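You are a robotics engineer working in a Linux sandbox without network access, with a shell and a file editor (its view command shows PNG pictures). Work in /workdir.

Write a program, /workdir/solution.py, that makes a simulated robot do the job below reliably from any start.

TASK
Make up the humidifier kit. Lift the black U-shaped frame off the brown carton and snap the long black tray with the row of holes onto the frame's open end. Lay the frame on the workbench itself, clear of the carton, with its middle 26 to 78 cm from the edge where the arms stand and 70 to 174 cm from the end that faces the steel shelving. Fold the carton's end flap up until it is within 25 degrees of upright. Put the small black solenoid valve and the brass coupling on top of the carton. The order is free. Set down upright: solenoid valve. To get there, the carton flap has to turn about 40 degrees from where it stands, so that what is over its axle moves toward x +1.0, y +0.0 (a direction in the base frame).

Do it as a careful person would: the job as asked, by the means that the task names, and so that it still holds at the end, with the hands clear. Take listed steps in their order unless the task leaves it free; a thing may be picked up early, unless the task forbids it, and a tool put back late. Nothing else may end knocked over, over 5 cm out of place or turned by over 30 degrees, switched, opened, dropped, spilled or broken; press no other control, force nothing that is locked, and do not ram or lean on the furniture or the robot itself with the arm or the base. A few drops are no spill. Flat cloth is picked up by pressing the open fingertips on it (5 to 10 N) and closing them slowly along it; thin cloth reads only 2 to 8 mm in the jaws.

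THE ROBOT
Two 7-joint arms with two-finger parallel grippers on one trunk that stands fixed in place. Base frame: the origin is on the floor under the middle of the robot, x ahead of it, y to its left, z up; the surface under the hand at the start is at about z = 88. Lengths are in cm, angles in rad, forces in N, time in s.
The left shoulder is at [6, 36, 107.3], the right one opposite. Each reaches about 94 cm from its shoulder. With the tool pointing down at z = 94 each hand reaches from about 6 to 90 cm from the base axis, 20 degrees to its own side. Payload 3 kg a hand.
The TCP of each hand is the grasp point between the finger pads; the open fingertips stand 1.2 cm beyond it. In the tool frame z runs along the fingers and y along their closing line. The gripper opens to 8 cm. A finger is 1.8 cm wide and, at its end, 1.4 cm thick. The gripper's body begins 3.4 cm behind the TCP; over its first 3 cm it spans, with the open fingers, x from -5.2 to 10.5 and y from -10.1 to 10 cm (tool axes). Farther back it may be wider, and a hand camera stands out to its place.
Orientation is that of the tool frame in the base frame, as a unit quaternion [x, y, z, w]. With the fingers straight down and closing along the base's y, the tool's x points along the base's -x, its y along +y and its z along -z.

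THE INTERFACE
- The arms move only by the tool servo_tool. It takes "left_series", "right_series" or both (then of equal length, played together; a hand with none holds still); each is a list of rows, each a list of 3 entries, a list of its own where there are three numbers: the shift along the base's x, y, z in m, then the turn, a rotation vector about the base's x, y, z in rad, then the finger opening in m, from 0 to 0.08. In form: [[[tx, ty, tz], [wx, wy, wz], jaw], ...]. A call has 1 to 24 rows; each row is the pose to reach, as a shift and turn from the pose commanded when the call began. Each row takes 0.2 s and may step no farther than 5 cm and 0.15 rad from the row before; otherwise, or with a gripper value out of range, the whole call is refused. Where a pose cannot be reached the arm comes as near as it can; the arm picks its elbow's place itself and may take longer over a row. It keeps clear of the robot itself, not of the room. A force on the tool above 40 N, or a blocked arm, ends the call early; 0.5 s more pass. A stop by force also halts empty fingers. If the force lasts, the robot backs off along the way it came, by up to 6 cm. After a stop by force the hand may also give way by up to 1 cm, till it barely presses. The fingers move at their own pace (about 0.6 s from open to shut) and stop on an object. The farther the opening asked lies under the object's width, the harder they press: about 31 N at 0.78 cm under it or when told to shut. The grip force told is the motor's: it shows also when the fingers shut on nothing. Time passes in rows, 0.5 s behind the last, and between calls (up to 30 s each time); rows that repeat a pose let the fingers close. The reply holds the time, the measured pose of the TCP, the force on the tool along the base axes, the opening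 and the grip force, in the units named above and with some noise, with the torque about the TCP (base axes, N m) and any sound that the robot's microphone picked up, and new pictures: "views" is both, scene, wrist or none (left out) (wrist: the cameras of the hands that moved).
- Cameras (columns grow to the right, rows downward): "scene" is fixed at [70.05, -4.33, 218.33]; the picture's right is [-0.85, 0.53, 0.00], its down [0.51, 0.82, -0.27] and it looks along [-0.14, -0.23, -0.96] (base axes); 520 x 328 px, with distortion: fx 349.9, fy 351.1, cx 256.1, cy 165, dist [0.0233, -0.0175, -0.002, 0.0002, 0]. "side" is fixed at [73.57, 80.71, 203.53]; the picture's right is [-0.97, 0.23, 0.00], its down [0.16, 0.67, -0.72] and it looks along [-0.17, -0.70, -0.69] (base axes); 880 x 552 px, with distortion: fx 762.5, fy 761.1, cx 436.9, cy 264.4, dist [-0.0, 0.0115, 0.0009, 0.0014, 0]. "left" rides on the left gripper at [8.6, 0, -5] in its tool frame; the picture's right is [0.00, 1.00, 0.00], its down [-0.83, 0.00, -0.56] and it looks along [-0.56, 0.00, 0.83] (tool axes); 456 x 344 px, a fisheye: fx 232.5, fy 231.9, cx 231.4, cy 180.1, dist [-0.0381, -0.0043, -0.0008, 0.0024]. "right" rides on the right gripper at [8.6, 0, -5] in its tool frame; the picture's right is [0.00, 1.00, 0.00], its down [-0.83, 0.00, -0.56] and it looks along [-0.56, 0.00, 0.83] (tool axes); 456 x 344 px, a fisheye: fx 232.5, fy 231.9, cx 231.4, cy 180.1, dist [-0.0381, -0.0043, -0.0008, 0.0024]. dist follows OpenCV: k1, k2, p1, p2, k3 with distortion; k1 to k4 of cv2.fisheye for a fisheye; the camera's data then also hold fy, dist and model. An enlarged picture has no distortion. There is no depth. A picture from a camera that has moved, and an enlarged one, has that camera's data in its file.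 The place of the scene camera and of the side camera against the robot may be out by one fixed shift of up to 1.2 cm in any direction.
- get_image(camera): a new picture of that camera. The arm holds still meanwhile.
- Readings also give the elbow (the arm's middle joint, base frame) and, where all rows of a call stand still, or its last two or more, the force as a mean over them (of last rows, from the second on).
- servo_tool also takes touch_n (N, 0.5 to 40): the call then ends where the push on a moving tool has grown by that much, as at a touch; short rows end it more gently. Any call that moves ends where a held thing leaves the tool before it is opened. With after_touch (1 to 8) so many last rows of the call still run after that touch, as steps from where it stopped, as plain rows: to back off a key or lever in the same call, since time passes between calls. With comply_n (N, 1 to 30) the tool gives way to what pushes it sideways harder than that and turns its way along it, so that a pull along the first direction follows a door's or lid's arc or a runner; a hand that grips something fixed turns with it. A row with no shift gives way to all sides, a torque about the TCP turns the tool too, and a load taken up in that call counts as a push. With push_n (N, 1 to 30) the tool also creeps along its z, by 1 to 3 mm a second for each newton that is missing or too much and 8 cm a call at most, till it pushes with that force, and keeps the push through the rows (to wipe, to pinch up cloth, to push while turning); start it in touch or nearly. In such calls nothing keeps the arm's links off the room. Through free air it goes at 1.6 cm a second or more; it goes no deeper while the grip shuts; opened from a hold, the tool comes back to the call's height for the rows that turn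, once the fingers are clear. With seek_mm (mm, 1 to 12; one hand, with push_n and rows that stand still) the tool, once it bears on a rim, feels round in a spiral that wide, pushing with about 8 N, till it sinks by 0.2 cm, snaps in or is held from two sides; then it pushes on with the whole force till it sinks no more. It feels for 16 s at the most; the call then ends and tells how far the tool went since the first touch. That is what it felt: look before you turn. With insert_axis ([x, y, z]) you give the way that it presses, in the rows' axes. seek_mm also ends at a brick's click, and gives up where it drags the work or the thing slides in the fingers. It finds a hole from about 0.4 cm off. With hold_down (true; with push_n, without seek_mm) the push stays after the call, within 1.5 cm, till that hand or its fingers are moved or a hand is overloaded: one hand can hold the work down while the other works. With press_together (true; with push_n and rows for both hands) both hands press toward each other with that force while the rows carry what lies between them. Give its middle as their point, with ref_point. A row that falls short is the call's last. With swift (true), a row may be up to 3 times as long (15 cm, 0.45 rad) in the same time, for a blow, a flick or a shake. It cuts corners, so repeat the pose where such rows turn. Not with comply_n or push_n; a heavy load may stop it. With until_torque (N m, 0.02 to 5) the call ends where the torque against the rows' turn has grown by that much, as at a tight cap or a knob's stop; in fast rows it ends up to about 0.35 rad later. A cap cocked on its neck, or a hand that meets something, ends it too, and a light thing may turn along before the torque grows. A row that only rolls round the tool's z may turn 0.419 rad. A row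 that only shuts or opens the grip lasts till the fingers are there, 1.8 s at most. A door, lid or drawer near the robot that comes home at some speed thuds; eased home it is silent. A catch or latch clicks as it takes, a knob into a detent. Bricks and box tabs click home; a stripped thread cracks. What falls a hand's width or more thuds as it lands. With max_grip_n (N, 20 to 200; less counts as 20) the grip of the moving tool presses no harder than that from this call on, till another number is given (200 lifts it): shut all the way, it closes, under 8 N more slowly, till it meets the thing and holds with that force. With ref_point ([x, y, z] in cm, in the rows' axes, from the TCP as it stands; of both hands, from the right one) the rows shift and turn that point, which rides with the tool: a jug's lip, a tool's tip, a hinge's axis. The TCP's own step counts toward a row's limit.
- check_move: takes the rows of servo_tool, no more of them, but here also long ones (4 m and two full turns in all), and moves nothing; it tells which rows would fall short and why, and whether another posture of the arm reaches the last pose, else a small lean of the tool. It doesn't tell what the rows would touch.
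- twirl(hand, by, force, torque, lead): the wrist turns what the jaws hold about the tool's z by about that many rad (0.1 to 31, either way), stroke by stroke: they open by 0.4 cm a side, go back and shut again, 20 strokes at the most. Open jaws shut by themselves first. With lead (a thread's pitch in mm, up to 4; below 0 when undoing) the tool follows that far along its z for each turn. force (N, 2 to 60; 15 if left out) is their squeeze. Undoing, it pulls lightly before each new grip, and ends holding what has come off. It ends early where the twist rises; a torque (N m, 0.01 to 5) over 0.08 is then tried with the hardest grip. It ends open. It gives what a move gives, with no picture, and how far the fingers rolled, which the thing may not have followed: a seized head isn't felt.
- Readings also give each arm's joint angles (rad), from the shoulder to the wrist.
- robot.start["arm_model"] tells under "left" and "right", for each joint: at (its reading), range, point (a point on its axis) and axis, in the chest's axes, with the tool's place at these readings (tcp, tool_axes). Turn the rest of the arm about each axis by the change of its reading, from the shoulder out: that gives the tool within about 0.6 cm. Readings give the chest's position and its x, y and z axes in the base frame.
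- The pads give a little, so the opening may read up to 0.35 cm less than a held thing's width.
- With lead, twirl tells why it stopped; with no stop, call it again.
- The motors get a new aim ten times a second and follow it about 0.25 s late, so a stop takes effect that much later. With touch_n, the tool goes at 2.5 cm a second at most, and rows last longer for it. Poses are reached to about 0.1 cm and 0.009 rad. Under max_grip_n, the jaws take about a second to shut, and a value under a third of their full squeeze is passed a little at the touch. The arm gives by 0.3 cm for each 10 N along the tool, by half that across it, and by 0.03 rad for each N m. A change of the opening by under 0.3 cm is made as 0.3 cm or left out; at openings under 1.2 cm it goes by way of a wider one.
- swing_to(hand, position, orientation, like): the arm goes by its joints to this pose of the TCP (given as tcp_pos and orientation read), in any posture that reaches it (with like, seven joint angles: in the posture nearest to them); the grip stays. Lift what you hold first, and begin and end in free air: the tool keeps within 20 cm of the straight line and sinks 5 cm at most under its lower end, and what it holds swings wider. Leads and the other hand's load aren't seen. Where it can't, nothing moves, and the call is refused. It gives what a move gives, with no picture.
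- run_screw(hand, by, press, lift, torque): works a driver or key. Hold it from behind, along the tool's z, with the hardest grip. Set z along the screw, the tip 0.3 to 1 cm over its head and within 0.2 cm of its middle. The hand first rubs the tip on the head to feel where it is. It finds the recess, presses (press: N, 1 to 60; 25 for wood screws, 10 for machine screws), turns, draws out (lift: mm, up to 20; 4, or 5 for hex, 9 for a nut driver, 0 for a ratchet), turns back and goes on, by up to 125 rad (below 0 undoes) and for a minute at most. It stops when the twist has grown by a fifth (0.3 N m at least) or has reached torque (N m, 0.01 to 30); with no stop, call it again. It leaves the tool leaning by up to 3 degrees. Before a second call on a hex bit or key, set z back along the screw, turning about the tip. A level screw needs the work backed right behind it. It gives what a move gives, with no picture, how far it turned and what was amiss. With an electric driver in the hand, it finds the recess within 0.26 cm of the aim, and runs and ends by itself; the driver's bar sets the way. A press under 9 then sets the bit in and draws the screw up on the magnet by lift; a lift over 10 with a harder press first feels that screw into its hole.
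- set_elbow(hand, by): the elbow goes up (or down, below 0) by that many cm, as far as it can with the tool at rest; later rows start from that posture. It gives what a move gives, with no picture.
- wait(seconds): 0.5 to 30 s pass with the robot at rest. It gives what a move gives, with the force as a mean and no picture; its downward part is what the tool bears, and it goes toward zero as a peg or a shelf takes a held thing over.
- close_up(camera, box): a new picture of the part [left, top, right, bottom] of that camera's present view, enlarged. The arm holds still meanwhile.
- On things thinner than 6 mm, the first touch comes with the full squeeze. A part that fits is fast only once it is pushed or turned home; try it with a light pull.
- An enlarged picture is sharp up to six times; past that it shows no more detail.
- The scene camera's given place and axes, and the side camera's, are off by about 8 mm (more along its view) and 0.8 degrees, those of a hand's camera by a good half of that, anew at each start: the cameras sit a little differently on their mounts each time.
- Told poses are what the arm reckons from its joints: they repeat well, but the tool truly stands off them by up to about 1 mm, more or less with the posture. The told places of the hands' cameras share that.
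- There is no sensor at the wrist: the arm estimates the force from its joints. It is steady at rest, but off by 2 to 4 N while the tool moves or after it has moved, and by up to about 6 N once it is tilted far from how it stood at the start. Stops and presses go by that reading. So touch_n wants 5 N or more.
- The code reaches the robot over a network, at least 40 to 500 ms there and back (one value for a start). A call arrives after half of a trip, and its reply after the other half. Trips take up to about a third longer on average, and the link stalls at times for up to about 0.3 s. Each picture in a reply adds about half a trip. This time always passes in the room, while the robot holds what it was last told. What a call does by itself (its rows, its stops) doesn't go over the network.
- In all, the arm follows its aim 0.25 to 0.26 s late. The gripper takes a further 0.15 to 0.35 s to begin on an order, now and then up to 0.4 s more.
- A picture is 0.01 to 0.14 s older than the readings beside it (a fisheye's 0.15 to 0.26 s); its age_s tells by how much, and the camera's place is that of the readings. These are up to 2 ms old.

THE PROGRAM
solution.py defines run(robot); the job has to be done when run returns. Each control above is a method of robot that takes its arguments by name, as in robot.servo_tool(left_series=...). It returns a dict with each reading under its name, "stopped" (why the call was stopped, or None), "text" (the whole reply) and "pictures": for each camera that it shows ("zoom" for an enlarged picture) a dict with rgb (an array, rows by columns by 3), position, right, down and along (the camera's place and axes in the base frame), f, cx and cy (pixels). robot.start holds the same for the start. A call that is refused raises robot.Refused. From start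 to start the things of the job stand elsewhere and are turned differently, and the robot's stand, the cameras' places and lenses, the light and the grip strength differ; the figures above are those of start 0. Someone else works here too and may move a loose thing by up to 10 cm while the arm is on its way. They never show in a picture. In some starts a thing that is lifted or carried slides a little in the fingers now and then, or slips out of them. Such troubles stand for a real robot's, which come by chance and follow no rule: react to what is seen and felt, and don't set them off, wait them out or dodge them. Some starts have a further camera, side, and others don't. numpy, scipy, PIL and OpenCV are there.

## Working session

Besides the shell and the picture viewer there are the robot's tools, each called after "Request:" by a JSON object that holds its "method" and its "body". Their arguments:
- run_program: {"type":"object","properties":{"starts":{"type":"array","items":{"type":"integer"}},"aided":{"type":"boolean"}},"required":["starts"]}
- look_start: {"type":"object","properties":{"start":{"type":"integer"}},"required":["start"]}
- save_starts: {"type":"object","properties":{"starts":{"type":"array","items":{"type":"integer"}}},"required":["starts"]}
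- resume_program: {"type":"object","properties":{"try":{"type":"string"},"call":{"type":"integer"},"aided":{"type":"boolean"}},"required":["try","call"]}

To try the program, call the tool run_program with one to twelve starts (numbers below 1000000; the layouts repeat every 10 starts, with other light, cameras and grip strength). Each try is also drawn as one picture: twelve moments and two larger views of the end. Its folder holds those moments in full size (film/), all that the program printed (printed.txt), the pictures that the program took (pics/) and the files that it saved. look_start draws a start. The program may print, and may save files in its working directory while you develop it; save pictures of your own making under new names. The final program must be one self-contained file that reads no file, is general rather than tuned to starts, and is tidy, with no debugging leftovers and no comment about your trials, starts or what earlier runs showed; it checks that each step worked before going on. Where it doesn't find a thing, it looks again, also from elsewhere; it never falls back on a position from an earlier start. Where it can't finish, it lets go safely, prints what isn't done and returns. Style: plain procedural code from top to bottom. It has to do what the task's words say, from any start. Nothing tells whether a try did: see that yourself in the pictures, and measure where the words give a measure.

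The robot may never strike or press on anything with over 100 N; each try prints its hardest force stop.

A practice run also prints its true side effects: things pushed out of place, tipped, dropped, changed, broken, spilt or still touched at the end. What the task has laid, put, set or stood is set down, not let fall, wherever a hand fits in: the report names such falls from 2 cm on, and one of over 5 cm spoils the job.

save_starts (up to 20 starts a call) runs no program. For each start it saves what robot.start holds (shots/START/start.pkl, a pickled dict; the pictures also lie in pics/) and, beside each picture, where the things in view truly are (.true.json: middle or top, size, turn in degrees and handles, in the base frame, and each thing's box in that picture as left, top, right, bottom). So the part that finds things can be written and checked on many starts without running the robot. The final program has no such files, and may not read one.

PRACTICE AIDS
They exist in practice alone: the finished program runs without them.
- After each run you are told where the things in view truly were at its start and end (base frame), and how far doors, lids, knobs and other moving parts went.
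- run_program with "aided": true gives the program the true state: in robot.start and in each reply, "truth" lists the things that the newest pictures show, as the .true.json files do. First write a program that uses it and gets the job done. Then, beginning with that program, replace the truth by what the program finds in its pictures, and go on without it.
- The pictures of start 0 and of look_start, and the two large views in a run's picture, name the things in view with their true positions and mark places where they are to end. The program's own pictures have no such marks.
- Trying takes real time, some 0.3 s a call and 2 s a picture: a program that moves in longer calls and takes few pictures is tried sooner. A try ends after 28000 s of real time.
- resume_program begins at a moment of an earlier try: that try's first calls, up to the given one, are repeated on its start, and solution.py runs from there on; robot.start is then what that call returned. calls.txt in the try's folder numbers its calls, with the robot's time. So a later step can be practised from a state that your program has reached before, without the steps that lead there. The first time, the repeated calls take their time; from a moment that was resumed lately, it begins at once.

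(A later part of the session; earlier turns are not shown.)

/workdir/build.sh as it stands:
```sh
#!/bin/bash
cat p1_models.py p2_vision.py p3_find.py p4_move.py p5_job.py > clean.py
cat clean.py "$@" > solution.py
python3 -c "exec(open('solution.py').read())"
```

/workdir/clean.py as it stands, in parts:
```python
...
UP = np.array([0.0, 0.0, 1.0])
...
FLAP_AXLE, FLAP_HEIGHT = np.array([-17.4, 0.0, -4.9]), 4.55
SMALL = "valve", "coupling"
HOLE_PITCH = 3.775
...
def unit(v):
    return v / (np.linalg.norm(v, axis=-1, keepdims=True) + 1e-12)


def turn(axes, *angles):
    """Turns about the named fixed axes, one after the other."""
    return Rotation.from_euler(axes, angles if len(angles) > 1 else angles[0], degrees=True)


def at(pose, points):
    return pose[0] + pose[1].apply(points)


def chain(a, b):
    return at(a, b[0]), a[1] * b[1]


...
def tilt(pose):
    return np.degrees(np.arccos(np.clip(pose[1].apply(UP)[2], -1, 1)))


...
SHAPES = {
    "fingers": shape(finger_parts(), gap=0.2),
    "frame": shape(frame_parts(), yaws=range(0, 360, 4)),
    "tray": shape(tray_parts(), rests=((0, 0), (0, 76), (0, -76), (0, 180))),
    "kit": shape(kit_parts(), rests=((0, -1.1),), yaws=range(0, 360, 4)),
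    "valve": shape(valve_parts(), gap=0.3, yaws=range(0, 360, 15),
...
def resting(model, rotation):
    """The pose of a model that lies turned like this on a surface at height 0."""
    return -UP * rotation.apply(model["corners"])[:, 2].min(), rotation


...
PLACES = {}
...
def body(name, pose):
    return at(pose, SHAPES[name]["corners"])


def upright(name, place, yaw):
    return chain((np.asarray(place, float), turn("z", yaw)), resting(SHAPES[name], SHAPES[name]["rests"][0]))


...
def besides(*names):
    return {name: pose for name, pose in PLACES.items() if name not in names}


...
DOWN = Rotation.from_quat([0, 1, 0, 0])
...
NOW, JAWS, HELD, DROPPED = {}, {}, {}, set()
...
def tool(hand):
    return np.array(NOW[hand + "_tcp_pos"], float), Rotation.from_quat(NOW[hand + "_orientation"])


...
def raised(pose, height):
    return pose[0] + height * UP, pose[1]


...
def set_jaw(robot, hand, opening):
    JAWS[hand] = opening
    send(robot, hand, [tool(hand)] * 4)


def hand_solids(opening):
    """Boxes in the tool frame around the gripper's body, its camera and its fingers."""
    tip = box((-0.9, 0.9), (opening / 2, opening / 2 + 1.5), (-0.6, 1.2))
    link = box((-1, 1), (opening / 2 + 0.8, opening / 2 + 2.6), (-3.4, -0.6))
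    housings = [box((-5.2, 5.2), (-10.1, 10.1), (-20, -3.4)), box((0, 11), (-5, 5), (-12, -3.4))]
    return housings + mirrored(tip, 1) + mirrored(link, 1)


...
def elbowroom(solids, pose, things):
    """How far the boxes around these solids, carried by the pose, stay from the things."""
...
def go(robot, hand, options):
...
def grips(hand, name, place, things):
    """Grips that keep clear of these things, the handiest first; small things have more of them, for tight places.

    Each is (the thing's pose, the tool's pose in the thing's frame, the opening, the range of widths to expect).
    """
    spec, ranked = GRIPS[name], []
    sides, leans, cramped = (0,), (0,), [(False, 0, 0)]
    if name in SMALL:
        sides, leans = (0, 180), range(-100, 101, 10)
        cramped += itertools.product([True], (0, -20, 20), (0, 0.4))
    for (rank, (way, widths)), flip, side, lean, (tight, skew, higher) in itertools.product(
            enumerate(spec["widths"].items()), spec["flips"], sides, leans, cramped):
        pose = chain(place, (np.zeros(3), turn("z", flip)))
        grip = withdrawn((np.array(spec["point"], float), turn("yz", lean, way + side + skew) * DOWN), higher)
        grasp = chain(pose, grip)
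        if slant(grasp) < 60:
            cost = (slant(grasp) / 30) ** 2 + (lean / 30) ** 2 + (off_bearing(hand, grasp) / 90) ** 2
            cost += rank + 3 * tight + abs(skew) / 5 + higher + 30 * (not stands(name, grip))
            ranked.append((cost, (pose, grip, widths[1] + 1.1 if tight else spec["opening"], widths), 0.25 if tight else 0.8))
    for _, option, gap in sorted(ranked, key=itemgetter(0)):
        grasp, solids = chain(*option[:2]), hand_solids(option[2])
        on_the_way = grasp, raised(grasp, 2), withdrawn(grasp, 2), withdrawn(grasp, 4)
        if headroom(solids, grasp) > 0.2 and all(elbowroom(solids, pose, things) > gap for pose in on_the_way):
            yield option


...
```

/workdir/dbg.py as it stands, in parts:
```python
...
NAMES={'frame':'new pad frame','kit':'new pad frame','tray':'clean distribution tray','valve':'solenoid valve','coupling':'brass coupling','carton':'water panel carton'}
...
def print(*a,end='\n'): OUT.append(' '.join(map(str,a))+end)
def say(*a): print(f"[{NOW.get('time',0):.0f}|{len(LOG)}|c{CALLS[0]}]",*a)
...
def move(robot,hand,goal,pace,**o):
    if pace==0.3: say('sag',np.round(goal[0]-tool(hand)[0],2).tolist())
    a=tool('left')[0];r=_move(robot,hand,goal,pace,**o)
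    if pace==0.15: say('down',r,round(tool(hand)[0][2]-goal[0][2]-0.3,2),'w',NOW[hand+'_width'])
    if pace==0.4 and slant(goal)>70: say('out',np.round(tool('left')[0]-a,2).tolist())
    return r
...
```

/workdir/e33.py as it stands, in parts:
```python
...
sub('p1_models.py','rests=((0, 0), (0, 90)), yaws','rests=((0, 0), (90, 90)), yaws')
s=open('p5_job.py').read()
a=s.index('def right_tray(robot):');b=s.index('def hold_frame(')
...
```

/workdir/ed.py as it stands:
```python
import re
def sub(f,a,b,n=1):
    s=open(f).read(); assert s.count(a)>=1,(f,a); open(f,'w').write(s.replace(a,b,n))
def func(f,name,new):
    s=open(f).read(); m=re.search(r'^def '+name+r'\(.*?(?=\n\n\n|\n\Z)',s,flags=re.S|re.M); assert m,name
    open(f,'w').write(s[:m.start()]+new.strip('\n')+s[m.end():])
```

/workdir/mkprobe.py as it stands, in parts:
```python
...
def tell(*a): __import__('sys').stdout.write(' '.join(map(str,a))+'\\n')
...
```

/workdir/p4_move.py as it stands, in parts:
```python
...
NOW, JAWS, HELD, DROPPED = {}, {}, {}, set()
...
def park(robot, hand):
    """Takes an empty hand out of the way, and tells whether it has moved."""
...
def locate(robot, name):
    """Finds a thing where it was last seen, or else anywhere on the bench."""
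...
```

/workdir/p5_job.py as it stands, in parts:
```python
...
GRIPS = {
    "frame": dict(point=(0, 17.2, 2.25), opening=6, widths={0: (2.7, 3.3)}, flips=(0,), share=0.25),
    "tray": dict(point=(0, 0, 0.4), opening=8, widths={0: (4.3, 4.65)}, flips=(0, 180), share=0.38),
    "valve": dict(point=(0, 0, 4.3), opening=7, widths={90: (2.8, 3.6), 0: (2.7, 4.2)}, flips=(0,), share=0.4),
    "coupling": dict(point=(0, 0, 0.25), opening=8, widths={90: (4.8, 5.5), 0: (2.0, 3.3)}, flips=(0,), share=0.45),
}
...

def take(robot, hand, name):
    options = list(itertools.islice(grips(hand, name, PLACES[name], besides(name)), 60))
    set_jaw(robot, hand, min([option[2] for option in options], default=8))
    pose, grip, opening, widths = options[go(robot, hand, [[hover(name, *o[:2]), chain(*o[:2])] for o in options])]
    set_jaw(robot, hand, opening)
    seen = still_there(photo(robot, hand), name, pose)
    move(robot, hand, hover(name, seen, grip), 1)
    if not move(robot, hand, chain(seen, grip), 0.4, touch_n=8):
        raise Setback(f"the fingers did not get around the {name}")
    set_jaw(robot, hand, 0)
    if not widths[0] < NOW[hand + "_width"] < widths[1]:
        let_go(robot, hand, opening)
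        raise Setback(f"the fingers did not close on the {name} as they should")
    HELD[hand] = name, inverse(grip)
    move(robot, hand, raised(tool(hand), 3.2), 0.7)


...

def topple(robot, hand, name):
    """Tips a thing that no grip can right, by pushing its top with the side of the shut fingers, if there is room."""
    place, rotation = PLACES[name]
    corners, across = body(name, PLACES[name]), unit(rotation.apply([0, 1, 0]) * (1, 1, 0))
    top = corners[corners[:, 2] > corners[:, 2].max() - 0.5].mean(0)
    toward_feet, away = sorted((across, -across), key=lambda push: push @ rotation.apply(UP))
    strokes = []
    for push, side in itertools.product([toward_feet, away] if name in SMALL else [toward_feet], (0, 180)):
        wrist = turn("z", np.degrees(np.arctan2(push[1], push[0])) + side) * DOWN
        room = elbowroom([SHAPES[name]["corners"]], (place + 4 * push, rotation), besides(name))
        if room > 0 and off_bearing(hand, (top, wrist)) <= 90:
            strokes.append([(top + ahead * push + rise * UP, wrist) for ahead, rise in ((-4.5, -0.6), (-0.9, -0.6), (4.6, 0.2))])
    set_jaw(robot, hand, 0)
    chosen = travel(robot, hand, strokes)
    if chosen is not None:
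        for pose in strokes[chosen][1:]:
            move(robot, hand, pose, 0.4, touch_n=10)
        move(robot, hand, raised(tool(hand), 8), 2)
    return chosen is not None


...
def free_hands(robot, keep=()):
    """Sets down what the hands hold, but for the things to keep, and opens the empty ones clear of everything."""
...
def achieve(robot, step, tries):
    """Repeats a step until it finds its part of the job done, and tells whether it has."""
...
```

View /workdir/runs/037_start52/film.png

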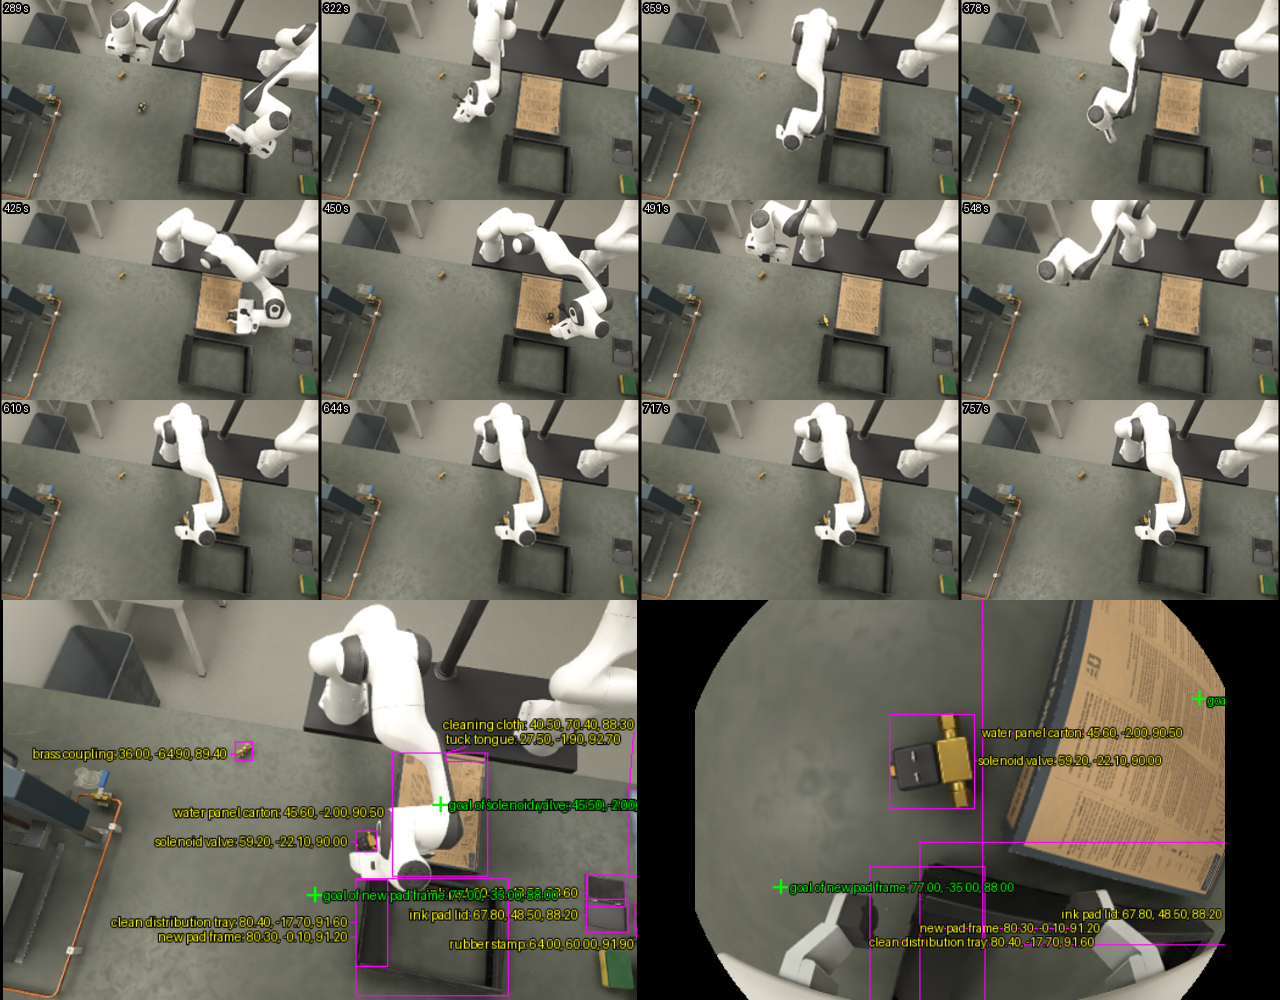

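```bash
cd /workdir && cat > t36.py <<'E'
import sys,time
src=open('clean.py').read()
from multiprocessing import Pool
def job(a):
    name,hs,skews,seed=a
    g={};exec(src.replace('(0, -20, 20), (0, 0.4))',f'{skews}, {hs})'),g);globals().update(g)
    rng=np.random.default_rng(seed)
    PLACES['carton']=(np.array([45.6,-2,93.]),turn('z',0));PLACES['kit']=upright('kit',(80.3,-.1,88),0)
    out=[]
    while len(out)<12:
        rest=rng.choice([0,1,2] if name=='valve' else [0])
        p=chain((np.array([rng.uniform(35,62),rng.uniform(-26,-16),88]),turn('z',rng.uniform(0,360))),resting(SHAPES[name],SHAPES[name]['rests'][rest]))
        b=body(name,p)
        if b[:,1].max()>-15.3: continue
        t=time.time();o=next(grips('right',name,p,besides(name)),None)
        out.append((rest,-15.2-b[:,1].max(),o is not None,time.time()-t))
    return out
import numpy as np
for name in('valve','coupling'):
  for hs,sk in (((0,.4),(0,-20,20)),((0,.6,1.2),(0,-20,20)),((0,.7,1.4),(0,))):
    with Pool(4) as P: r=np.array(sum(P.map(job,[(name,hs,sk,s) for s in range(8)]),[]))
    print(name,hs,sk,{int(k):(int((r[r[:,0]==k,2]==0).sum()),int((r[:,0]==k).sum())) for k in set(r[:,0])},'gaps of misses',np.round(np.sort(r[r[:,2]==0,1]),1),round(r[:,3].max(),1))
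E
./build.sh; nproc; time python3 t36.py
```

```text
2
valve (0, 0.4) (0, -20, 20) {0: (0, 31), 1: (2, 29), 2: (8, 36)} gaps of misses [0.6 0.6 1.  1.  1.4 1.7 1.7 2.  3.8 3.8] 0.2
valve (0, 0.6, 1.2) (0, -20, 20) {0: (0, 31), 1: (1, 29), 2: (8, 36)} gaps of misses [0.6 0.6 1.  1.  1.7 1.7 2.  3.8 3.8] 0.3
valve (0, 0.7, 1.4) (0,) {0: (0, 31), 1: (4, 29), 2: (7, 36)} gaps of misses [0.6 0.6 1.  1.  1.4 1.7 1.7 2.  2.3 2.4 3.8] 0.1
coupling (0, 0.4) (0, -20, 20) {0: (3, 96)} gaps of misses [0.3 1.1 1.4] 0.2
coupling (0, 0.6, 1.2) (0, -20, 20) {0: (1, 96)} gaps of misses [1.4] 0.3
coupling (0, 0.7, 1.4) (0,) {0: (4, 96)} gaps of misses [0.3 1.  1.1 1.4] 0.1
real	0m24.980s
user	0m47.235s
sys	0m0.866s
```

```bash
cd /workdir && cat > t37.py <<'E'
exec(open('clean.py').read())
rng=np.random.default_rng(0);name='valve'
PLACES['carton']=(np.array([45.6,-2,93.]),turn('z',0));PLACES['kit']=upright('kit',(80.3,-.1,88),0)
n=0
while n<120:
    rest=rng.choice([1,2]);yaw=rng.uniform(0,360)
    p=chain((np.array([rng.uniform(35,62),rng.uniform(-26,-16),88]),turn('z',yaw)),resting(SHAPES[name],SHAPES[name]['rests'][rest]))
    b=body(name,p)
    if b[:,1].max()>-15.3: continue
    n+=1
    if next(grips('right',name,p,besides(name)),None) is None:
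        print(rest,np.round(p[0],1),round(yaw),'gap',round(-15.2-b[:,1].max(),1),'without kit:',next(grips('right',name,p,besides(name,'kit')),None) is not None)
E
python3 t37.py
```

```text
2 [ 58.3 -20.6  89.5] 63 gap 2.7 without kit: True
1 [ 52.5 -19.8  88.9] 241 gap 0.7 without kit: False
2 [ 54.5 -20.7  89.5] 49 gap 3.4 without kit: True
2 [ 58.3 -16.2  89.5] 5 gap 0.8 without kit: True
2 [ 60.9 -22.3  89.5] 226 gap 2.3 without kit: False
2 [ 59.6 -25.6  89.5] 146 gap 5.1 without kit: True
2 [ 61.5 -20.3  89.5] 32 gap 3.8 without kit: True
1 [ 40.1 -19.3  88.9] 115 gap 0.3 without kit: False
2 [ 39.6 -22.1  89.5] 126 gap 2.5 without kit: False
2 [ 46.9 -20.1  89.5] 271 gap 1.6 without kit: False
2 [ 60.3 -25.1  89.5] 73 gap 6.8 without kit: True
2 [ 53.8 -19.   89.5] 82 gap 0.6 without kit: False
1 [ 45.  -20.2  88.9] 244 gap 1.2 without kit: False
2 [ 56.3 -19.9  89.5] 229 gap 0.1 without kit: False
2 [ 36.8 -18.3  89.5] 69 gap 0.1 without kit: False
2 [ 50.6 -20.7  89.5] 130 gap 0.9 without kit: False
2 [ 53.2 -20.4  89.5] 229 gap 0.6 without kit: False
1 [ 49.7 -19.9  88.9] 109 gap 0.9 without kit: False
2 [ 57.8 -25.2  89.5] 154 gap 4.4 without kit: True
```

```bash
cd /workdir && python3 - <<'E'
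from ed import *
sub('p5_job.py','''def topple(robot, hand, name):''','''def summit(name):
    corners = body(name, PLACES[name])
    return corners[corners[:, 2] > corners[:, 2].max() - 0.5].mean(0)


def drag_clear(robot, hand, name):
    """Drags a thing that lies too near others for any grip, with the shut fingertips pressed on its top."""
    place, rotation = PLACES[name]
    shift = max(turn("z", np.arange(0, 360, 30)).apply([5, 0, 0]),
                key=lambda way: elbowroom([SHAPES[name]["corners"]], (place + way, rotation), besides(name)))
    over = [(summit(name) + 2.7 * UP, turn("z", yaw) * DOWN) for yaw in (0, 45, -45, 90, -90)]
    set_jaw(robot, hand, 0)
    go(robot, hand, [[pose] for pose in over if elbowroom(hand_solids(0), raised(pose, -1.5), besides(name)) > 0.2])
    if not move(robot, hand, raised(tool(hand), -2.3), 0.2, touch_n=6):
        move(robot, hand, (tool(hand)[0] + shift, tool(hand)[1]), 0.4, push_n=6)
    move(robot, hand, raised(tool(hand), 6), 2)


def topple(robot, hand, name):''')
sub('p5_job.py','''    corners, across = body(name, PLACES[name]), unit(rotation.apply([0, 1, 0]) * (1, 1, 0))
    top = corners[corners[:, 2] > corners[:, 2].max() - 0.5].mean(0)
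''','''    top, across = summit(name), unit(rotation.apply([0, 1, 0]) * (1, 1, 0))
''')
sub('p5_job.py','''    take(robot, hand, name)
    if tilt(PLACES[name]) > most_tilt and''','''    if not any(grips(hand, name, PLACES[name], besides(name))):
        drag_clear(robot, hand, name)
        return False
    take(robot, hand, name)
    if tilt(PLACES[name]) > most_tilt and''')
E
cat >> dbg.py <<'E'
_drag_clear=drag_clear
def drag_clear(robot,hand,name):
    _drag_clear(robot,hand,name);say('dragged',name)
E
cat > e16.py <<'E'
def probe(robot):
    DROPPED.add('valve');tell(achieve(robot,put_valve,8))
E
sed -n 296,304p runs/037_start52/calls.txt; python3 mkprobe.py 037_start52 26 e16.py; python3 -c "
exec(open('clean.py').read());print(turn('z',np.arange(0,360,30)).apply([5,0,0]).shape)"
```

```text
296 484.7 s servo_tool
297 485.9 s servo_tool
298 486.1 s check_move
299 490.1 s servo_tool
300 491.1 s servo_tool
301 491.3 s check_move
302 494.7 s servo_tool
303 494.8 s check_move
304 495.8 s servo_tool
(12, 3)
```

Request:
{"method": "resume_program", "body": {"try": "037_start52", "call": 300, "aided": true}}

```text
start 52: the program ran to its end; ended at 619 s after 78 calls; force stops 0; side effects: none; picture: runs/038_start52/film.png
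truly, at the start (base frame, cm): new pad frame middle [48.0, -4.8, 95.8], turned 180.0 degrees; grey workbench top [77.0, -35.0, 88.0], turned -90.0 degrees; carton flap middle [26.1, -2.0, 89.7], turned to 45.0 degrees (shut 0.0, open 170.0); brass coupling middle [36.0, -64.9, 89.4], turned -34.0 degrees; water panel carton middle [45.1, -2.0, 90.5], turned 0.0 degrees; solenoid valve middle [54.9, -47.7, 90.9], turned -19.0 degrees; clean distribution tray middle [50.0, -35.0, 90.5], turned 0.0 degrees
truly, at the end (base frame, cm): new pad frame middle [80.3, -0.1, 91.2], turned -180.0 degrees; grey workbench top [77.0, -35.0, 88.0], turned -90.0 degrees; carton flap middle [27.4, -1.9, 90.3], turned to 18.5 degrees (shut 0.0, open 170.0); brass coupling middle [36.0, -64.9, 89.4], turned -34.0 degrees; water panel carton middle [45.6, -1.9, 90.5], turned 0.0 degrees; solenoid valve middle [53.4, 3.5, 95.9], turned -60.0 degrees; tuck tongue middle [27.5, -1.9, 92.7], turned to 0.3 degrees (shut 0.0, open 95.0); clean distribution tray middle [80.4, -17.7, 91.6], turned 0.0 degrees; ink pad middle [60.4, 48.5, 88.6], turned -90.0 degrees; rubber stamp middle [64.0, 60.0, 91.9], turned -86.0 degrees; cleaning cloth middle [40.5, 70.4, 88.3], its own corners [[26.1, 83.5, 88.3], [27.5, 56.7, 88.6], [54.7, 57.8, 88.1], [54.0, 84.4, 88.3]], 96% lying open; ink pad lid middle [67.8, 48.5, 88.2], turned to 180.0 degrees (shut 0.0, open 180.0)
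truly, parts that move: carton flap turns from 0 (shut) to 170 (open) degrees: 45 at the start, 18.5 to 45 on the way, 18.5 at the end; ink pad lid turns from 0 (shut) to 180 (open) degrees: 180 at the start, 180 to 180 on the way, 180 at the end; tuck tongue turns from 0 (shut) to 95 (open) degrees: 0.3 at the start, 0.3 to 0.3 on the way, 0.3 at the end; power switch turns from 0 (shut) to 70 (open) degrees: 0 at the start, 0 to 0 on the way, 0 at the end
True
```

```bash
cd /workdir && cut -c1-230 runs/038_start52/log.txt | head -40
```

```text
[507|3|c12] rec valve 13 False [0.17, 0.11, 0.08, 0.32]  6s
[534|7|c34] rec valve 34 True [0.83, 0.82, 0.62, 0.84] [51.03, -42.78, 89.5] [90.0, 0.0, 82.6] err[-0.24, 0.34, -0.2] y-100.0 t70 14s
[562|10|c46] rec valve 13 True [0.8, 0.38, 0.38, 0.86] [51.34, -43.06, 88.9] [70.0, 0.0, 80.7] err[-0.13, -0.01, 0.21] y-100.0 t70 8s
[577|11|c52] hover valve 0.62 [-0.04, 0.01, 0.0]  err[-0.17, -0.02, 0.21] y-100.0 t70
[585|11|c56] took valve w 3.19 g 49.4 slant 40 lean 30
[600|11|c63] down False 0.05 w 3.19
[603|11|c65] set valve [53.11, 3.32, 93.0] [0.0, 0.0, 120.0]
[619|14|c78] rec valve 13 True 0.9 [53.04, 3.34, 93.0] [0.0, -0.0, 120.3] err[-0.36, -0.16, 0.05] y-60.0 t0 0s
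[619|14|c78] real 133
```

```bash
cd /workdir && cat > e16.py <<'E'
def truth(robot,n):
    send(robot,'right',[tool('right')]*2,views='both');t=NOW['truth'];t={o['name']:o for o in (t['things'] if isinstance(t,dict) else t)}.get(NAMES[n])
    return t and (t['centre'],t['yaw'],t['tilt'])
_s2=send
def send(robot,hand,poses,**o):
    r=_s2(robot,hand,poses,**o)
    if 'push_n' in o or 'touch_n' in o: say('   ',list(o),r,NOW[hand+'_tcp_pos'],NOW[hand+'_wrist_force'],NOW['stopped'])
    return r
def probe(robot):
    for n in ('valve','valve','valve','coupling'):
        free_hands(robot);locate(robot,n);a=truth(robot,n);drag_clear(robot,'right',n);park(robot,'right');tell(n,a,'->',truth(robot,n))
E
python3 mkprobe.py 038_start52 10 e16.py
```

```text
(no output)
```

Request:
{"method": "resume_program", "body": {"try": "037_start52", "call": 300, "aided": true}}

```text
start 52: the program ran to its end; ended at 647 s after 91 calls; force stops 0; side effects: solenoid tipped; picture: runs/039_start52/film.png
truly, at the start (base frame, cm): new pad frame middle [48.0, -4.8, 95.8], turned 180.0 degrees; grey workbench top [77.0, -35.0, 88.0], turned -90.0 degrees; carton flap middle [26.1, -2.0, 89.7], turned to 45.0 degrees (shut 0.0, open 170.0); brass coupling middle [36.0, -64.9, 89.4], turned -34.0 degrees; water panel carton middle [45.1, -2.0, 90.5], turned 0.0 degrees; solenoid valve middle [54.9, -47.7, 90.9], turned -19.0 degrees; clean distribution tray middle [50.0, -35.0, 90.5], turned 0.0 degrees
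truly, at the end (base frame, cm): new pad frame middle [80.3, -0.1, 91.2], turned -180.0 degrees; grey workbench top [77.0, -35.0, 88.0], turned -90.0 degrees; carton flap middle [27.4, -1.9, 90.3], turned to 18.5 degrees (shut 0.0, open 170.0); brass coupling middle [33.6, -69.2, 89.4], turned -34.0 degrees; water panel carton middle [45.6, -1.9, 90.5], turned 0.0 degrees; solenoid valve middle [47.4, -41.1, 89.7], turned -95.0 degrees; ink pad middle [60.4, 48.5, 88.6], turned -90.0 degrees; rubber stamp middle [64.0, 60.0, 91.9], turned -86.0 degrees; cleaning cloth middle [40.5, 70.4, 88.3], its own corners [[26.1, 83.5, 88.3], [27.5, 56.7, 88.6], [54.7, 57.8, 88.1], [54.0, 84.4, 88.3]], 96% lying open; ink pad lid middle [67.8, 48.5, 88.2], turned to 180.0 degrees (shut 0.0, open 180.0)
truly, parts that move: carton flap turns from 0 (shut) to 170 (open) degrees: 45 at the start, 18.5 to 45 on the way, 18.5 at the end; ink pad lid turns from 0 (shut) to 180 (open) degrees: 180 at the start, 180 to 180 on the way, 180 at the end; tuck tongue turns from 0 (shut) to 95 (open) degrees: 0.3 at the start, 0.3 to 0.3 on the way, 0.3 at the end; water valve lever turns from 0 (shut) to 90 (open) degrees: 0 at the start, 0 to 0 on the way, 0 at the end; power switch turns from 0 (shut) to 70 (open) degrees: 0 at the start, 0 to 0 on the way, 0 at the end
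valve ([54.2, -43.5, 89.7], -100.0, 70) -> ([50.2, -41.3, 89.7], -98.0, 70)
valve ([50.2, -41.3, 89.7], -98.0, 70) -> ([48.4, -41.2, 89.7], -96.0, 70)
valve ([48.4, -41.2, 89.7], -96.0, 70) -> ([47.4, -41.1, 89.7], -95.0, 70)
coupling ([36.0, -64.9, 89.4], -34.0, 0) -> ([33.6, -69.2, 89.4], -34.0, 0)
```

```bash
cd /workdir && cut -c1-230 runs/039_start52/log.txt | head -40
```

```text
[506|3|c12] rec valve 13 True [0.76, 0.36, 0.37, 0.83] [51.31, -43.09, 88.9] [70.0, 0.0, 80.9] err[-0.15, -0.03, 0.21] y-100.0 t70 7s
[521|3|c17]     ['touch_n'] False [55.74, -43.75, 93.62] [-2.9, 1.4, -1.2] stopped in row 10 (right hand): the force on the tool changed by as much as was asked; the commanded pose now lies on the row's line, as far along as the t
[524|3|c18]     ['push_n'] True [51.57, -41.32, 93.61] [-0.6, -2.2, 6.6] None
[526|3|c19] dragged valve
[547|6|c35] rec valve 13 True [0.76, 0.59, 0.41, 0.8] [47.27, -40.89, 88.9] [70.0, -0.0, 81.8] err[-0.19, 0.01, 0.21] y-98.0 t70 7s
[562|6|c40]     ['touch_n'] False [51.76, -41.57, 93.59] [0.2, 2.2, -1.0] stopped in row 9 (right hand): the force on the tool changed by as much as was asked; the commanded pose now lies on the row's line, as far along as the too
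[565|6|c41]     ['push_n'] True [56.71, -41.6, 91.78] [-1.6, 0.3, -1.9] None
[566|6|c42] dragged valve
[588|9|c58] rec valve 13 True [0.75, 0.63, 0.35, 0.8] [45.57, -40.83, 88.9] [70.0, -0.0, 83.8] err[-0.07, 0.08, 0.21] y-96.0 t70 6s
[602|9|c63]     ['touch_n'] False [49.99, -41.34, 93.59] [-0.4, 0.3, 0.6] stopped in row 10 (right hand): the force on the tool changed by as much as was asked; the commanded pose now lies on the row's line, as far along as the to
[606|9|c64]     ['push_n'] True [54.96, -41.27, 91.57] [-2.8, 0.3, -1.1] None
[607|9|c65] dragged valve
[629|12|c81] rec coupling 13 True 0.9 [36.0, -64.94, 89.3] [-0.0, 0.0, 146.2] err[0.0, -0.04, -0.1] y-34.0 t0 0s
[638|12|c86]     ['touch_n'] False [35.94, -64.92, 91.96] [-1.5, 1.3, -2.1] stopped in row 9 (right hand): the force on the tool changed by as much as was asked; the commanded pose now lies on the row's line, as far along as the t
[641|12|c87]     ['push_n'] True [33.57, -69.32, 91.93] [-0.6, 2.9, 4.8] None
[642|12|c88] dragged coupling
[646|12|c91] real 156
```

```bash
cd /workdir && python3 - <<'E'
from ed import *
sub('p5_job.py','''def summit(name):
    corners = body(name, PLACES[name])
    return corners[corners[:, 2] > corners[:, 2].max() - 0.5].mean(0)


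''','')
sub('p5_job.py','''    top, across = summit(name), unit(rotation.apply([0, 1, 0]) * (1, 1, 0))
''','''    corners, across = body(name, PLACES[name]), unit(rotation.apply([0, 1, 0]) * (1, 1, 0))
    top = corners[corners[:, 2] > corners[:, 2].max() - 0.5].mean(0)
''')
sub('p5_job.py','''    over = [(summit(name) + 2.7 * UP, turn("z", yaw) * DOWN) for yaw in (0, 45, -45, 90, -90)]
''','''    above = np.r_[at(PLACES[name], GRIPS[name]["point"])[:2], body(name, PLACES[name])[:, 2].max() + 2.7]
    over = [(above, turn("z", yaw) * DOWN) for yaw in (0, 45, -45, 90, -90)]
''')
sub('p5_job.py','raised(tool(hand), -2.3), 0.2','raised(tool(hand), -2.7), 0.2')
E
sed -i "s/('valve','valve','valve','coupling')/('valve','valve','valve','valve')/" e16.py; python3 mkprobe.py 038_start52 10 e16.py
```

```text
(no output)
```

Request:
{"method": "resume_program", "body": {"try": "037_start52", "call": 300, "aided": true}}

```text
start 52: the program ran to its end; ended at 657 s after 91 calls; force stops 0; side effects: solenoid tipped; picture: runs/040_start52/film.png
truly, at the start (base frame, cm): new pad frame middle [48.0, -4.8, 95.8], turned 180.0 degrees; grey workbench top [77.0, -35.0, 88.0], turned -90.0 degrees; carton flap middle [26.1, -2.0, 89.7], turned to 45.0 degrees (shut 0.0, open 170.0); brass coupling middle [36.0, -64.9, 89.4], turned -34.0 degrees; water panel carton middle [45.1, -2.0, 90.5], turned 0.0 degrees; solenoid valve middle [54.9, -47.7, 90.9], turned -19.0 degrees; clean distribution tray middle [50.0, -35.0, 90.5], turned 0.0 degrees
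truly, at the end (base frame, cm): new pad frame middle [80.3, -0.1, 91.2], turned -180.0 degrees; grey workbench top [77.0, -35.0, 88.0], turned -90.0 degrees; carton flap middle [27.4, -1.9, 90.3], turned to 18.5 degrees (shut 0.0, open 170.0); brass coupling middle [36.0, -64.9, 89.4], turned -34.0 degrees; water panel carton middle [45.6, -1.9, 90.5], turned 0.0 degrees; solenoid valve middle [41.2, -38.9, 90.1], turned -89.0 degrees; ink pad middle [60.4, 48.5, 88.6], turned -90.0 degrees; rubber stamp middle [64.0, 60.0, 91.9], turned -86.0 degrees; cleaning cloth middle [40.5, 70.4, 88.3], its own corners [[26.1, 83.5, 88.3], [27.5, 56.7, 88.6], [54.7, 57.8, 88.1], [54.0, 84.4, 88.3]], 96% lying open; ink pad lid middle [67.8, 48.5, 88.2], turned to 180.0 degrees (shut 0.0, open 180.0)
truly, parts that move: carton flap turns from 0 (shut) to 170 (open) degrees: 45 at the start, 18.5 to 45 on the way, 18.5 at the end; ink pad lid turns from 0 (shut) to 180 (open) degrees: 180 at the start, 180 to 180 on the way, 180 at the end; tuck tongue turns from 0 (shut) to 95 (open) degrees: 0.3 at the start, 0.3 to 0.3 on the way, 0.3 at the end
valve ([54.2, -43.5, 89.7], -100.0, 70) -> ([50.1, -41.3, 89.7], -97.0, 70)
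valve ([50.1, -41.3, 89.7], -97.0, 70) -> ([49.1, -41.4, 89.7], -93.0, 70)
valve ([49.1, -41.4, 89.7], -93.0, 70) -> ([47.4, -41.3, 89.7], -92.0, 70)
valve ([47.4, -41.3, 89.7], -92.0, 70) -> ([41.2, -38.9, 90.1], -89.0, 115)
```

```bash
cd /workdir && cut -c1-130 runs/040_start52/log.txt | head -40
```

```text
[506|3|c12] rec valve 13 True [0.78, 0.36, 0.36, 0.83] [51.32, -43.07, 88.9] [70.0, 0.0, 80.7] err[-0.15, -0.02, 0.21] y-100.0 t70
[522|3|c17]     ['touch_n'] False [55.38, -43.68, 93.61] [-1.5, 0.9, 0.5] stopped in row 10 (right hand): the force on the tool ch
[525|3|c18]     ['push_n'] True [51.11, -41.24, 93.62] [1.3, 0.1, 3.8] None
[527|3|c19] dragged valve
[548|6|c35] rec valve 13 True [0.74, 0.4, 0.4, 0.79] [47.23, -40.91, 88.9] [70.0, -0.0, 82.6] err[-0.12, 0.04, 0.21] y-97.0 t70 8s
[564|6|c40]     ['touch_n'] False [51.37, -41.4, 93.61] [-0.3, -0.1, -0.8] stopped in row 9 (right hand): the force on the tool ch
[567|6|c41]     ['push_n'] True [56.34, -41.45, 92.18] [-1.1, -0.8, 0.4] None
[568|6|c42] dragged valve
[590|9|c58] rec valve 13 True [0.73, 0.65, 0.37, 0.79] [46.23, -41.25, 88.9] [70.0, 0.0, 87.4] err[-0.1, 0.03, 0.21] y-93.0 t70 9s
[606|9|c63]     ['touch_n'] False [50.3, -41.38, 93.61] [-1.3, -0.6, -0.6] stopped in row 10 (right hand): the force on the tool c
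[609|9|c64]     ['push_n'] True [55.25, -41.39, 91.71] [0.1, -0.2, 1.6] None
[611|9|c65] dragged valve
[632|12|c81] rec valve 13 True [0.72, 0.63, 0.42, 0.79] [44.53, -41.21, 88.9] [70.0, -0.0, 88.0] err[-0.1, -0.0, 0.21] y-92.0 t70 
[648|12|c86]     ['touch_n'] False [48.62, -41.39, 93.62] [-0.2, 0.8, -1.2] stopped in row 9 (right hand): the force on the tool c
[652|12|c87]     ['push_n'] True [44.37, -38.81, 92.52] [0.6, -0.3, 6.4] None
[653|12|c88] dragged valve
[657|12|c91] real 184
```

```bash
cd /workdir && ./build.sh dbg.py && cat p2_vision.py | head -270
```

```text
# ---------------------------------------------------------------- pictures

MOUNTS = {}
BENCH_COLOUR = {}


def lens(picture, mount=None):
    """The camera's pose, corrected by what has been learnt about its mount."""
    mount = MOUNTS[picture["hand"]]["error"] if mount is None else mount
    return chain(picture["told"], (mount[:3], Rotation.from_rotvec(mount[3:])))


def pixels(picture, camera, points):
    local = (points - camera[0]) @ camera[1].as_matrix()
    radius = np.hypot(local[..., 0], local[..., 1]) + 1e-9
    angle = np.minimum(np.arctan2(radius, local[..., 2]), 1.6)
    scale = angle * np.polyval(np.r_[picture["dist"][::-1], 1], angle ** 2) / radius
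    return np.stack([picture["cx"] + picture["f"] * scale * local[..., 0],
                     picture["cy"] + picture["fy"] * scale * local[..., 1]], -1).astype(np.float32)


def sample(image, places):
    return cv2.remap(image, places, None, cv2.INTER_LINEAR, borderValue=(np.nan,) * 4)


def ramp(values, zero, one):
    return np.clip((values - zero) / (one - zero), 0, 1)


def plane_grid(xs, ys, z):
    return np.stack(np.meshgrid(xs, ys, [z], indexing="ij"), -1)[:, :, 0]


def develop(raw, hand, tool, jaw):
    """Adds maps of how dark, brass, brown and bench-like each pixel is; NaN where the own hand hides the view."""
    picture = dict(raw, hand=hand, tool=tool)
    axes = np.column_stack([raw["right"], raw["down"], raw["along"]])
    picture["told"] = np.array(raw["position"], float), Rotation.from_matrix(axes)
    MOUNTS.setdefault(hand, dict(error=np.zeros(6), weight=np.diag([0.6 ** -2] * 3 + [0.008 ** -2] * 3)))
    camera = lens(picture)
    rgb = cv2.GaussianBlur(raw["rgb"].astype(np.float32), (0, 0), 0.6)
    rows, columns = np.indices(rgb.shape[:2])
    hidden = (np.hypot(columns - raw["cx"], rows - raw["cy"]) > 0.98 * raw["f"]).astype(np.uint8)
    body = [box((-3, 3.4), (y, y + 1), (-4.2, -3.4)) for y in range(-10, 10)]
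    for corners in [corners for corners, _ in finger_parts(jaw)] + knuckles(jaw) + body:
        outline = cv2.convexHull(pixels(picture, camera, at(tool, corners)).astype(np.int32))
        cv2.fillConvexPoly(hidden, outline, 1)
    rgb[cv2.dilate(hidden, np.ones((9, 9), np.uint8)) > 0] = np.nan
    if hand not in BENCH_COLOUR:
        ground = plane_grid(np.arange(40.0, 95), np.arange(-80.0, 40), BENCH)
        colours = sample(rgb, pixels(picture, camera, ground)).reshape(-1, 3)
        BENCH_COLOUR[hand] = np.nanmedian(colours[np.ptp(colours, axis=1) < 0.3 * colours.max(1)], axis=0)
    relative = (rgb + 6) / (BENCH_COLOUR[hand] + 6)
    light = relative.mean(2)
    red, blue = np.log(relative[..., 0] / relative[..., 1]), np.log(relative[..., 2] / relative[..., 1])
    brown = ramp(red, 0.02, 0.22) * ramp(light, 0.45, 0.9)
    glint = ramp(light, 1.9, 2.6) * ramp(red, 0.17, 0.12)
    brass = np.maximum(ramp(-blue - red, 0.0, 0.14) * ramp(red, 0.03, 0.11) * ramp(light, 0.3, 0.5), glint)
    dark = np.clip(1.3 - light, 0, 1.3) * 1.4 * (1 - brass)
    bench = ramp(np.hypot(red, blue), 0.13, 0.07) * ramp(light, 0.45, 0.6) * ramp(light, 1.8, 1.5)
    picture["maps"] = np.dstack([dark, brass, brown, bench]).astype(np.float32)
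    return picture


def cast(model, pose, eye, points):
    """Along the lines from the eye through the points: where the model is met (1 at the point), and the tone there.

    Black plastic that faces up shines with the room's light and looks grey.
    """
    axes = pose[1].as_matrix()
    normals = model["planes"][..., :3] @ axes.T
    rate = ((points - eye) @ normals.reshape(-1, 3).T).reshape(-1, *normals.shape[:2]) + 1e-12
    reach = -(normals @ (eye - pose[0]) + model["planes"][..., 3]) / rate
    entries = np.where(rate < 0, reach, -np.inf)
    enter, leave = entries.max(2), np.where(rate > 0, reach, np.inf).min(2)
    enter[(enter > leave) | (leave < 0)] = np.inf
    rows, part = np.arange(len(points)), enter.argmin(1)
    tone = model["tones"][part]
    tone[(tone == BLACK) & (normals[part, entries[rows, part].argmax(1), 2] > 0.6)] = GREY
    return enter[rows, part], np.where(np.isfinite(enter[rows, part]), tone, NOTHING)


def outline(picture, camera, model, pose, others):
    """The model's visible edges between two tones: places, directions to the paler side, maps to read, pixel sizes."""
    eye = camera[0]
    marks = model["marks"] @ pose[1].as_matrix().T
    spots = marks[:, 0] + pose[0]
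    facing = np.einsum("nk,nfk->nf", spots - eye, marks[:, 2:]).min(1) < 0
    spots, along = spots[facing], marks[facing, 1]
    unhidden = cast(model, pose, eye, spots + 0.02 * unit(marks[facing, 2] + marks[facing, 3]))[0] > 0.997
    spots, along = spots[unhidden], along[unhidden]
    across = unit(np.cross(spots - eye, along))
    size = np.linalg.norm(spots - eye, axis=1) / picture["f"]
    sides = np.array([cast(model, pose, eye, spots + s * size[:, None] * across)[1] for s in (-1.5, -0.1, 0.1, 1.5)])
    tones = sides.max(0)
    one, other = sides[:2], sides[2:]
    seen = ((one.min(0) > other.max(0)) | (other.min(0) > one.max(0))) & (tones > PLAIN)
    outward = across * np.sign(sides[1] - sides[2])[:, None]
    spots, outward, tones, size = spots[seen], outward[seen], tones[seen], size[seen]
    seen = np.ones(len(spots), bool)
    for (name, other), s in itertools.product(others.items(), (-4, 4)):
        reach, tone = cast(SHAPES[name], other, eye, spots + s * size[:, None] * outward)
        seen &= (reach > 1) & (tone <= BROWN)
    return spots[seen], outward[seen], MAP_OF_TONE[tones[seen]], size[seen]


def profiles(picture, camera, marks, steps):
    """Each outline point's tone map, read across the outline at these steps (pixels, outward)."""
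    spots, outward, tones, size = marks
    if not len(spots):
        return np.zeros((0, len(steps)))
    lines = spots[:, None] + (outward * size[:, None])[:, None] * steps[:, None]
    return sample(picture["maps"], pixels(picture, camera, lines))[np.arange(len(spots)), :, tones]


def edge_offsets(picture, camera, marks, span):
    """How far outside each outline point the picture's edge lies, and how much that can be trusted."""
    steps = np.arange(-span - 1.5, span + 1.6, 0.5)
    values = profiles(picture, camera, marks, steps)
    drop, steps = np.nan_to_num(values[:, :-4] - values[:, 4:]), steps[2:-2]
    peaks = (drop[:, 1:-1] >= drop[:, :-2]) & (drop[:, 1:-1] > drop[:, 2:])
    merit = np.minimum(drop[:, 1:-1], 0.5) * peaks * np.exp(-0.7 * (steps[1:-1] / span) ** 2)
    rows, best = np.arange(len(drop)), merit.argmax(1) + 1
    before, peak, after = drop[rows, best - 1], drop[rows, best], drop[rows, best + 1]
    shift = np.clip(0.5 * (after - before) / np.maximum(2 * peak - before - after, 1e-6), -0.5, 0.5)
    return (steps[best] + 0.5 * shift) * marks[3], ramp(merit.max(1, initial=0), 0.04, 0.25)


def agreement(picture, model, pose, others):
    """The share of the model's outline that the picture bears out, and the share that is in view."""
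    camera = lens(picture)
    marks = outline(picture, camera, model, pose, others)
    values = profiles(picture, camera, marks, np.array([-2.0, -1.2, 1.2, 2.0]))
    drop = values[:, :2].max(1, initial=0) - values[:, 2:].min(1, initial=9)
    known = np.isfinite(drop)
    return ramp(drop[known], 0.1, 0.35).sum() / (known.sum() + 3), known.sum() / (len(drop) + 1e-9)


def fit(pictures, model, pose, others, slack, spans=(9, 6, 4, 3, 2.5, 2.5), learn=False):
    """Moves the model until its outline lies on the edges of one hand's pictures.

    slack is how far the pose may be out along and about the base axes. With learn, the camera's mount is fitted too.
    """
    mount = MOUNTS[pictures[0]["hand"]]
    error, start = mount["error"].copy(), pose
    prior = np.zeros((12, 12))
    prior[:6, :6] = np.diag(np.r_[slack[:3], np.radians(slack[3:])] ** -2.0)
    prior[6:, 6:] = mount["weight"] if learn else 1e9 * np.eye(6)
    for span in spans:
        rows, offsets, weights, sizes = [], [], [], []
        for picture in pictures:
            camera = lens(picture, error)
            spots, outward, _, size = marks = outline(picture, camera, model, pose, others)
            offset, trust = edge_offsets(picture, camera, marks, span)
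            axes = camera[1].as_matrix()
            rows.append(np.hstack([outward, np.cross(spots - pose[0], outward),
                                   -outward @ axes, -np.cross(spots - camera[0], outward) @ axes]))
            offsets.append(offset)
            weights.append(trust / (1.5 * size) ** 2)
            sizes.append(size)
        rows, offsets, weights, sizes = (np.concatenate(v) for v in (rows, offsets, weights, sizes))
        strayed = np.r_[pose[0] - start[0], (pose[1] * start[1].inv()).as_rotvec(), error - mount["error"]]
        step = np.zeros(12)
        for width in (1.0, 0.5, 0.25, 0.25):
            robust = weights / (1 + ((offsets - rows @ step) / (width * span * sizes)) ** 2)
            normal = rows.T @ (rows * robust[:, None]) + prior
            step = np.linalg.solve(normal, rows.T @ (robust * offsets) - prior @ strayed)
        pose = pose[0] + step[:3], Rotation.from_rotvec(step[3:6]) * pose[1]
        error += step[6:]
    if learn:
        doubt = np.linalg.inv(normal)[6:, 6:] + np.diag([0.03] * 3 + [0.0005] * 3) ** 2
        mount.update(error=error, weight=np.linalg.inv(doubt))
    return pose


def pale(picture):
    light = cv2.GaussianBlur(picture["rgb"].mean(2, dtype=np.float32), (0, 0), 0.6) / 200
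    return dict(picture, maps=np.dstack([light] * 3))


def learn_mount(picture):
    """Finds the open fingers in the picture, and from them how the camera sits."""
    picture = pale(picture)
    camera, model = picture["told"], SHAPES["fingers"]
    spots, outward, _, size = outline(picture, camera, model, picture["tool"], {})
    shifts = box(*[np.arange(-1.8, 1.81, 0.15)] * 3)
    moved = spots - camera[1].apply(shifts)[:, None]
    inside, outside = (sample(picture["maps"], pixels(picture, camera, moved + s * size[:, None] * outward))[..., 0]
                       for s in (-3, 3))
    MOUNTS[picture["hand"]]["error"][:3] = shifts[np.nan_to_num(np.minimum(inside - outside, 0.4)).sum(1).argmax()]
    fit([picture], model, picture["tool"], {}, np.full(6, 1e-4), spans=(5, 3, 2, 2), learn=True)
    return agreement(picture, model, picture["tool"], {})[0]


def resting(model, rotation):
    """The pose of a model that lies turned like this on a surface at height 0."""
    return -UP * rotation.apply(model["corners"])[:, 2].min(), rotation


def stencil(model, rest):
    """How a resting model looks from above: groups of points, each with a map to read, and which must exceed which."""
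    pose = resting(model, rest)
    corners = at(pose, model["corners"])
    low, high = corners.min(0), corners.max(0)
    ground = plane_grid(np.arange(low[0] - 5, high[0] + 5, 0.25), np.arange(low[1] - 5, high[1] + 5, 0.25), 0)
    eye, points = 1e4 * UP, ground.reshape(-1, 3)
    reach, tones = cast(model, pose, eye, points)
    apart = 0.25 * cv2.distanceTransform((tones == NOTHING).reshape(ground.shape[:2]).astype(np.uint8), cv2.DIST_L2, 3)
    ring = np.abs(apart.ravel() - 0.9 - 0.25 * high[2]) < 0.5
    points[:, 2] = np.where(tones == NOTHING, high[2] / 2, eye[2] * (1 - np.minimum(reach, 1)))
    chance = np.random.default_rng(0)
    points[tones == GREY, 2] *= chance.uniform(0.3, 1, np.sum(tones == GREY))
    outward = (points - (low + high) / 2)[:, :2] / (high - low + 3)[:2]
    side = np.hstack([outward, -outward]).argmax(1)
    main = MAP_OF_TONE[tones.max()]
    own = (tones > PLAIN) & (MAP_OF_TONE[tones] == main)
    groups = {"own": (own, main), **{k: (ring & (side == k), main) for k in range(4)}}
    contrasts = [("own", k) for k in range(4)]
    if np.any(tones == HOLE):
        groups.update(holes=(tones == HOLE, main), floor=(tones == GREY, main))
        contrasts += [("holes", "floor")] * 2
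    if np.any((tones > PLAIN) & ~own):
        groups["rest"] = (tones > PLAIN) & ~own, main
        contrasts += [("own", "rest")] * 2
    return pose, {key: (chance.permutation(points[chosen])[:60 if key == "own" else 20], index)
                  for key, (chosen, index) in groups.items()}, contrasts


def guesses(picture, name, level, middle, radius):
    """The likeliest poses of a thing that rests at this level within radius of the middle."""
    model, cell = SHAPES[name], 0.6
    margin = int((np.linalg.norm(model["corners"], axis=1).max() + 6) / cell)
    inner = int(radius / cell)
    steps = cell * np.arange(-inner - margin, inner + margin + 1)
    camera, count = lens(picture), 2 * inner + 1
    maps = np.nan_to_num(np.maximum(picture["maps"][..., :3] * (1.7, 1, 1) - (0.6, 0, 0), 0)).astype(np.float32)
    maps = cv2.GaussianBlur(maps, (0, 0), 0.7)
    layers = [np.nan_to_num(sample(maps, pixels(picture, camera, plane_grid(middle[0] + steps, middle[1] + steps, z))))
              .transpose(2, 0, 1).copy() for z in level + np.arange(9.0)]
    found = []
    for rest in model["rests"]:
        pose, groups, contrasts = stencil(model, rest)
        best, best_yaw = np.full((count, count), -np.inf), np.zeros((count, count))
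        for yaw in model["yaws"]:
            means = {}
            for key, (points, index) in groups.items():
                cells = np.rint(turn("z", yaw).apply(points) / (cell, cell, 1) + (margin, margin, 0)).astype(int)
                means[key] = sum(layers[k][index, i:i + count, j:j + count] for i, j, k in cells) / len(cells)
            steps_up = np.tanh([means[high] - means[low] for high, low in contrasts])
            score = (steps_up.mean(0) + steps_up.min(0)) / 2
            best_yaw[score > best] = yaw
            best = np.maximum(best, score)
        for _ in range(3):
            i, j = np.unravel_index(best.argmax(), best.shape)
            place = np.array([middle[0] + steps[margin + i], middle[1] + steps[margin + j], level])
            found.append(chain((place, turn("z", best_yaw[i, j])), pose))
            best[max(i - 4, 0):i + 5, max(j - 4, 0):j + 5] = -np.inf
    return found
```

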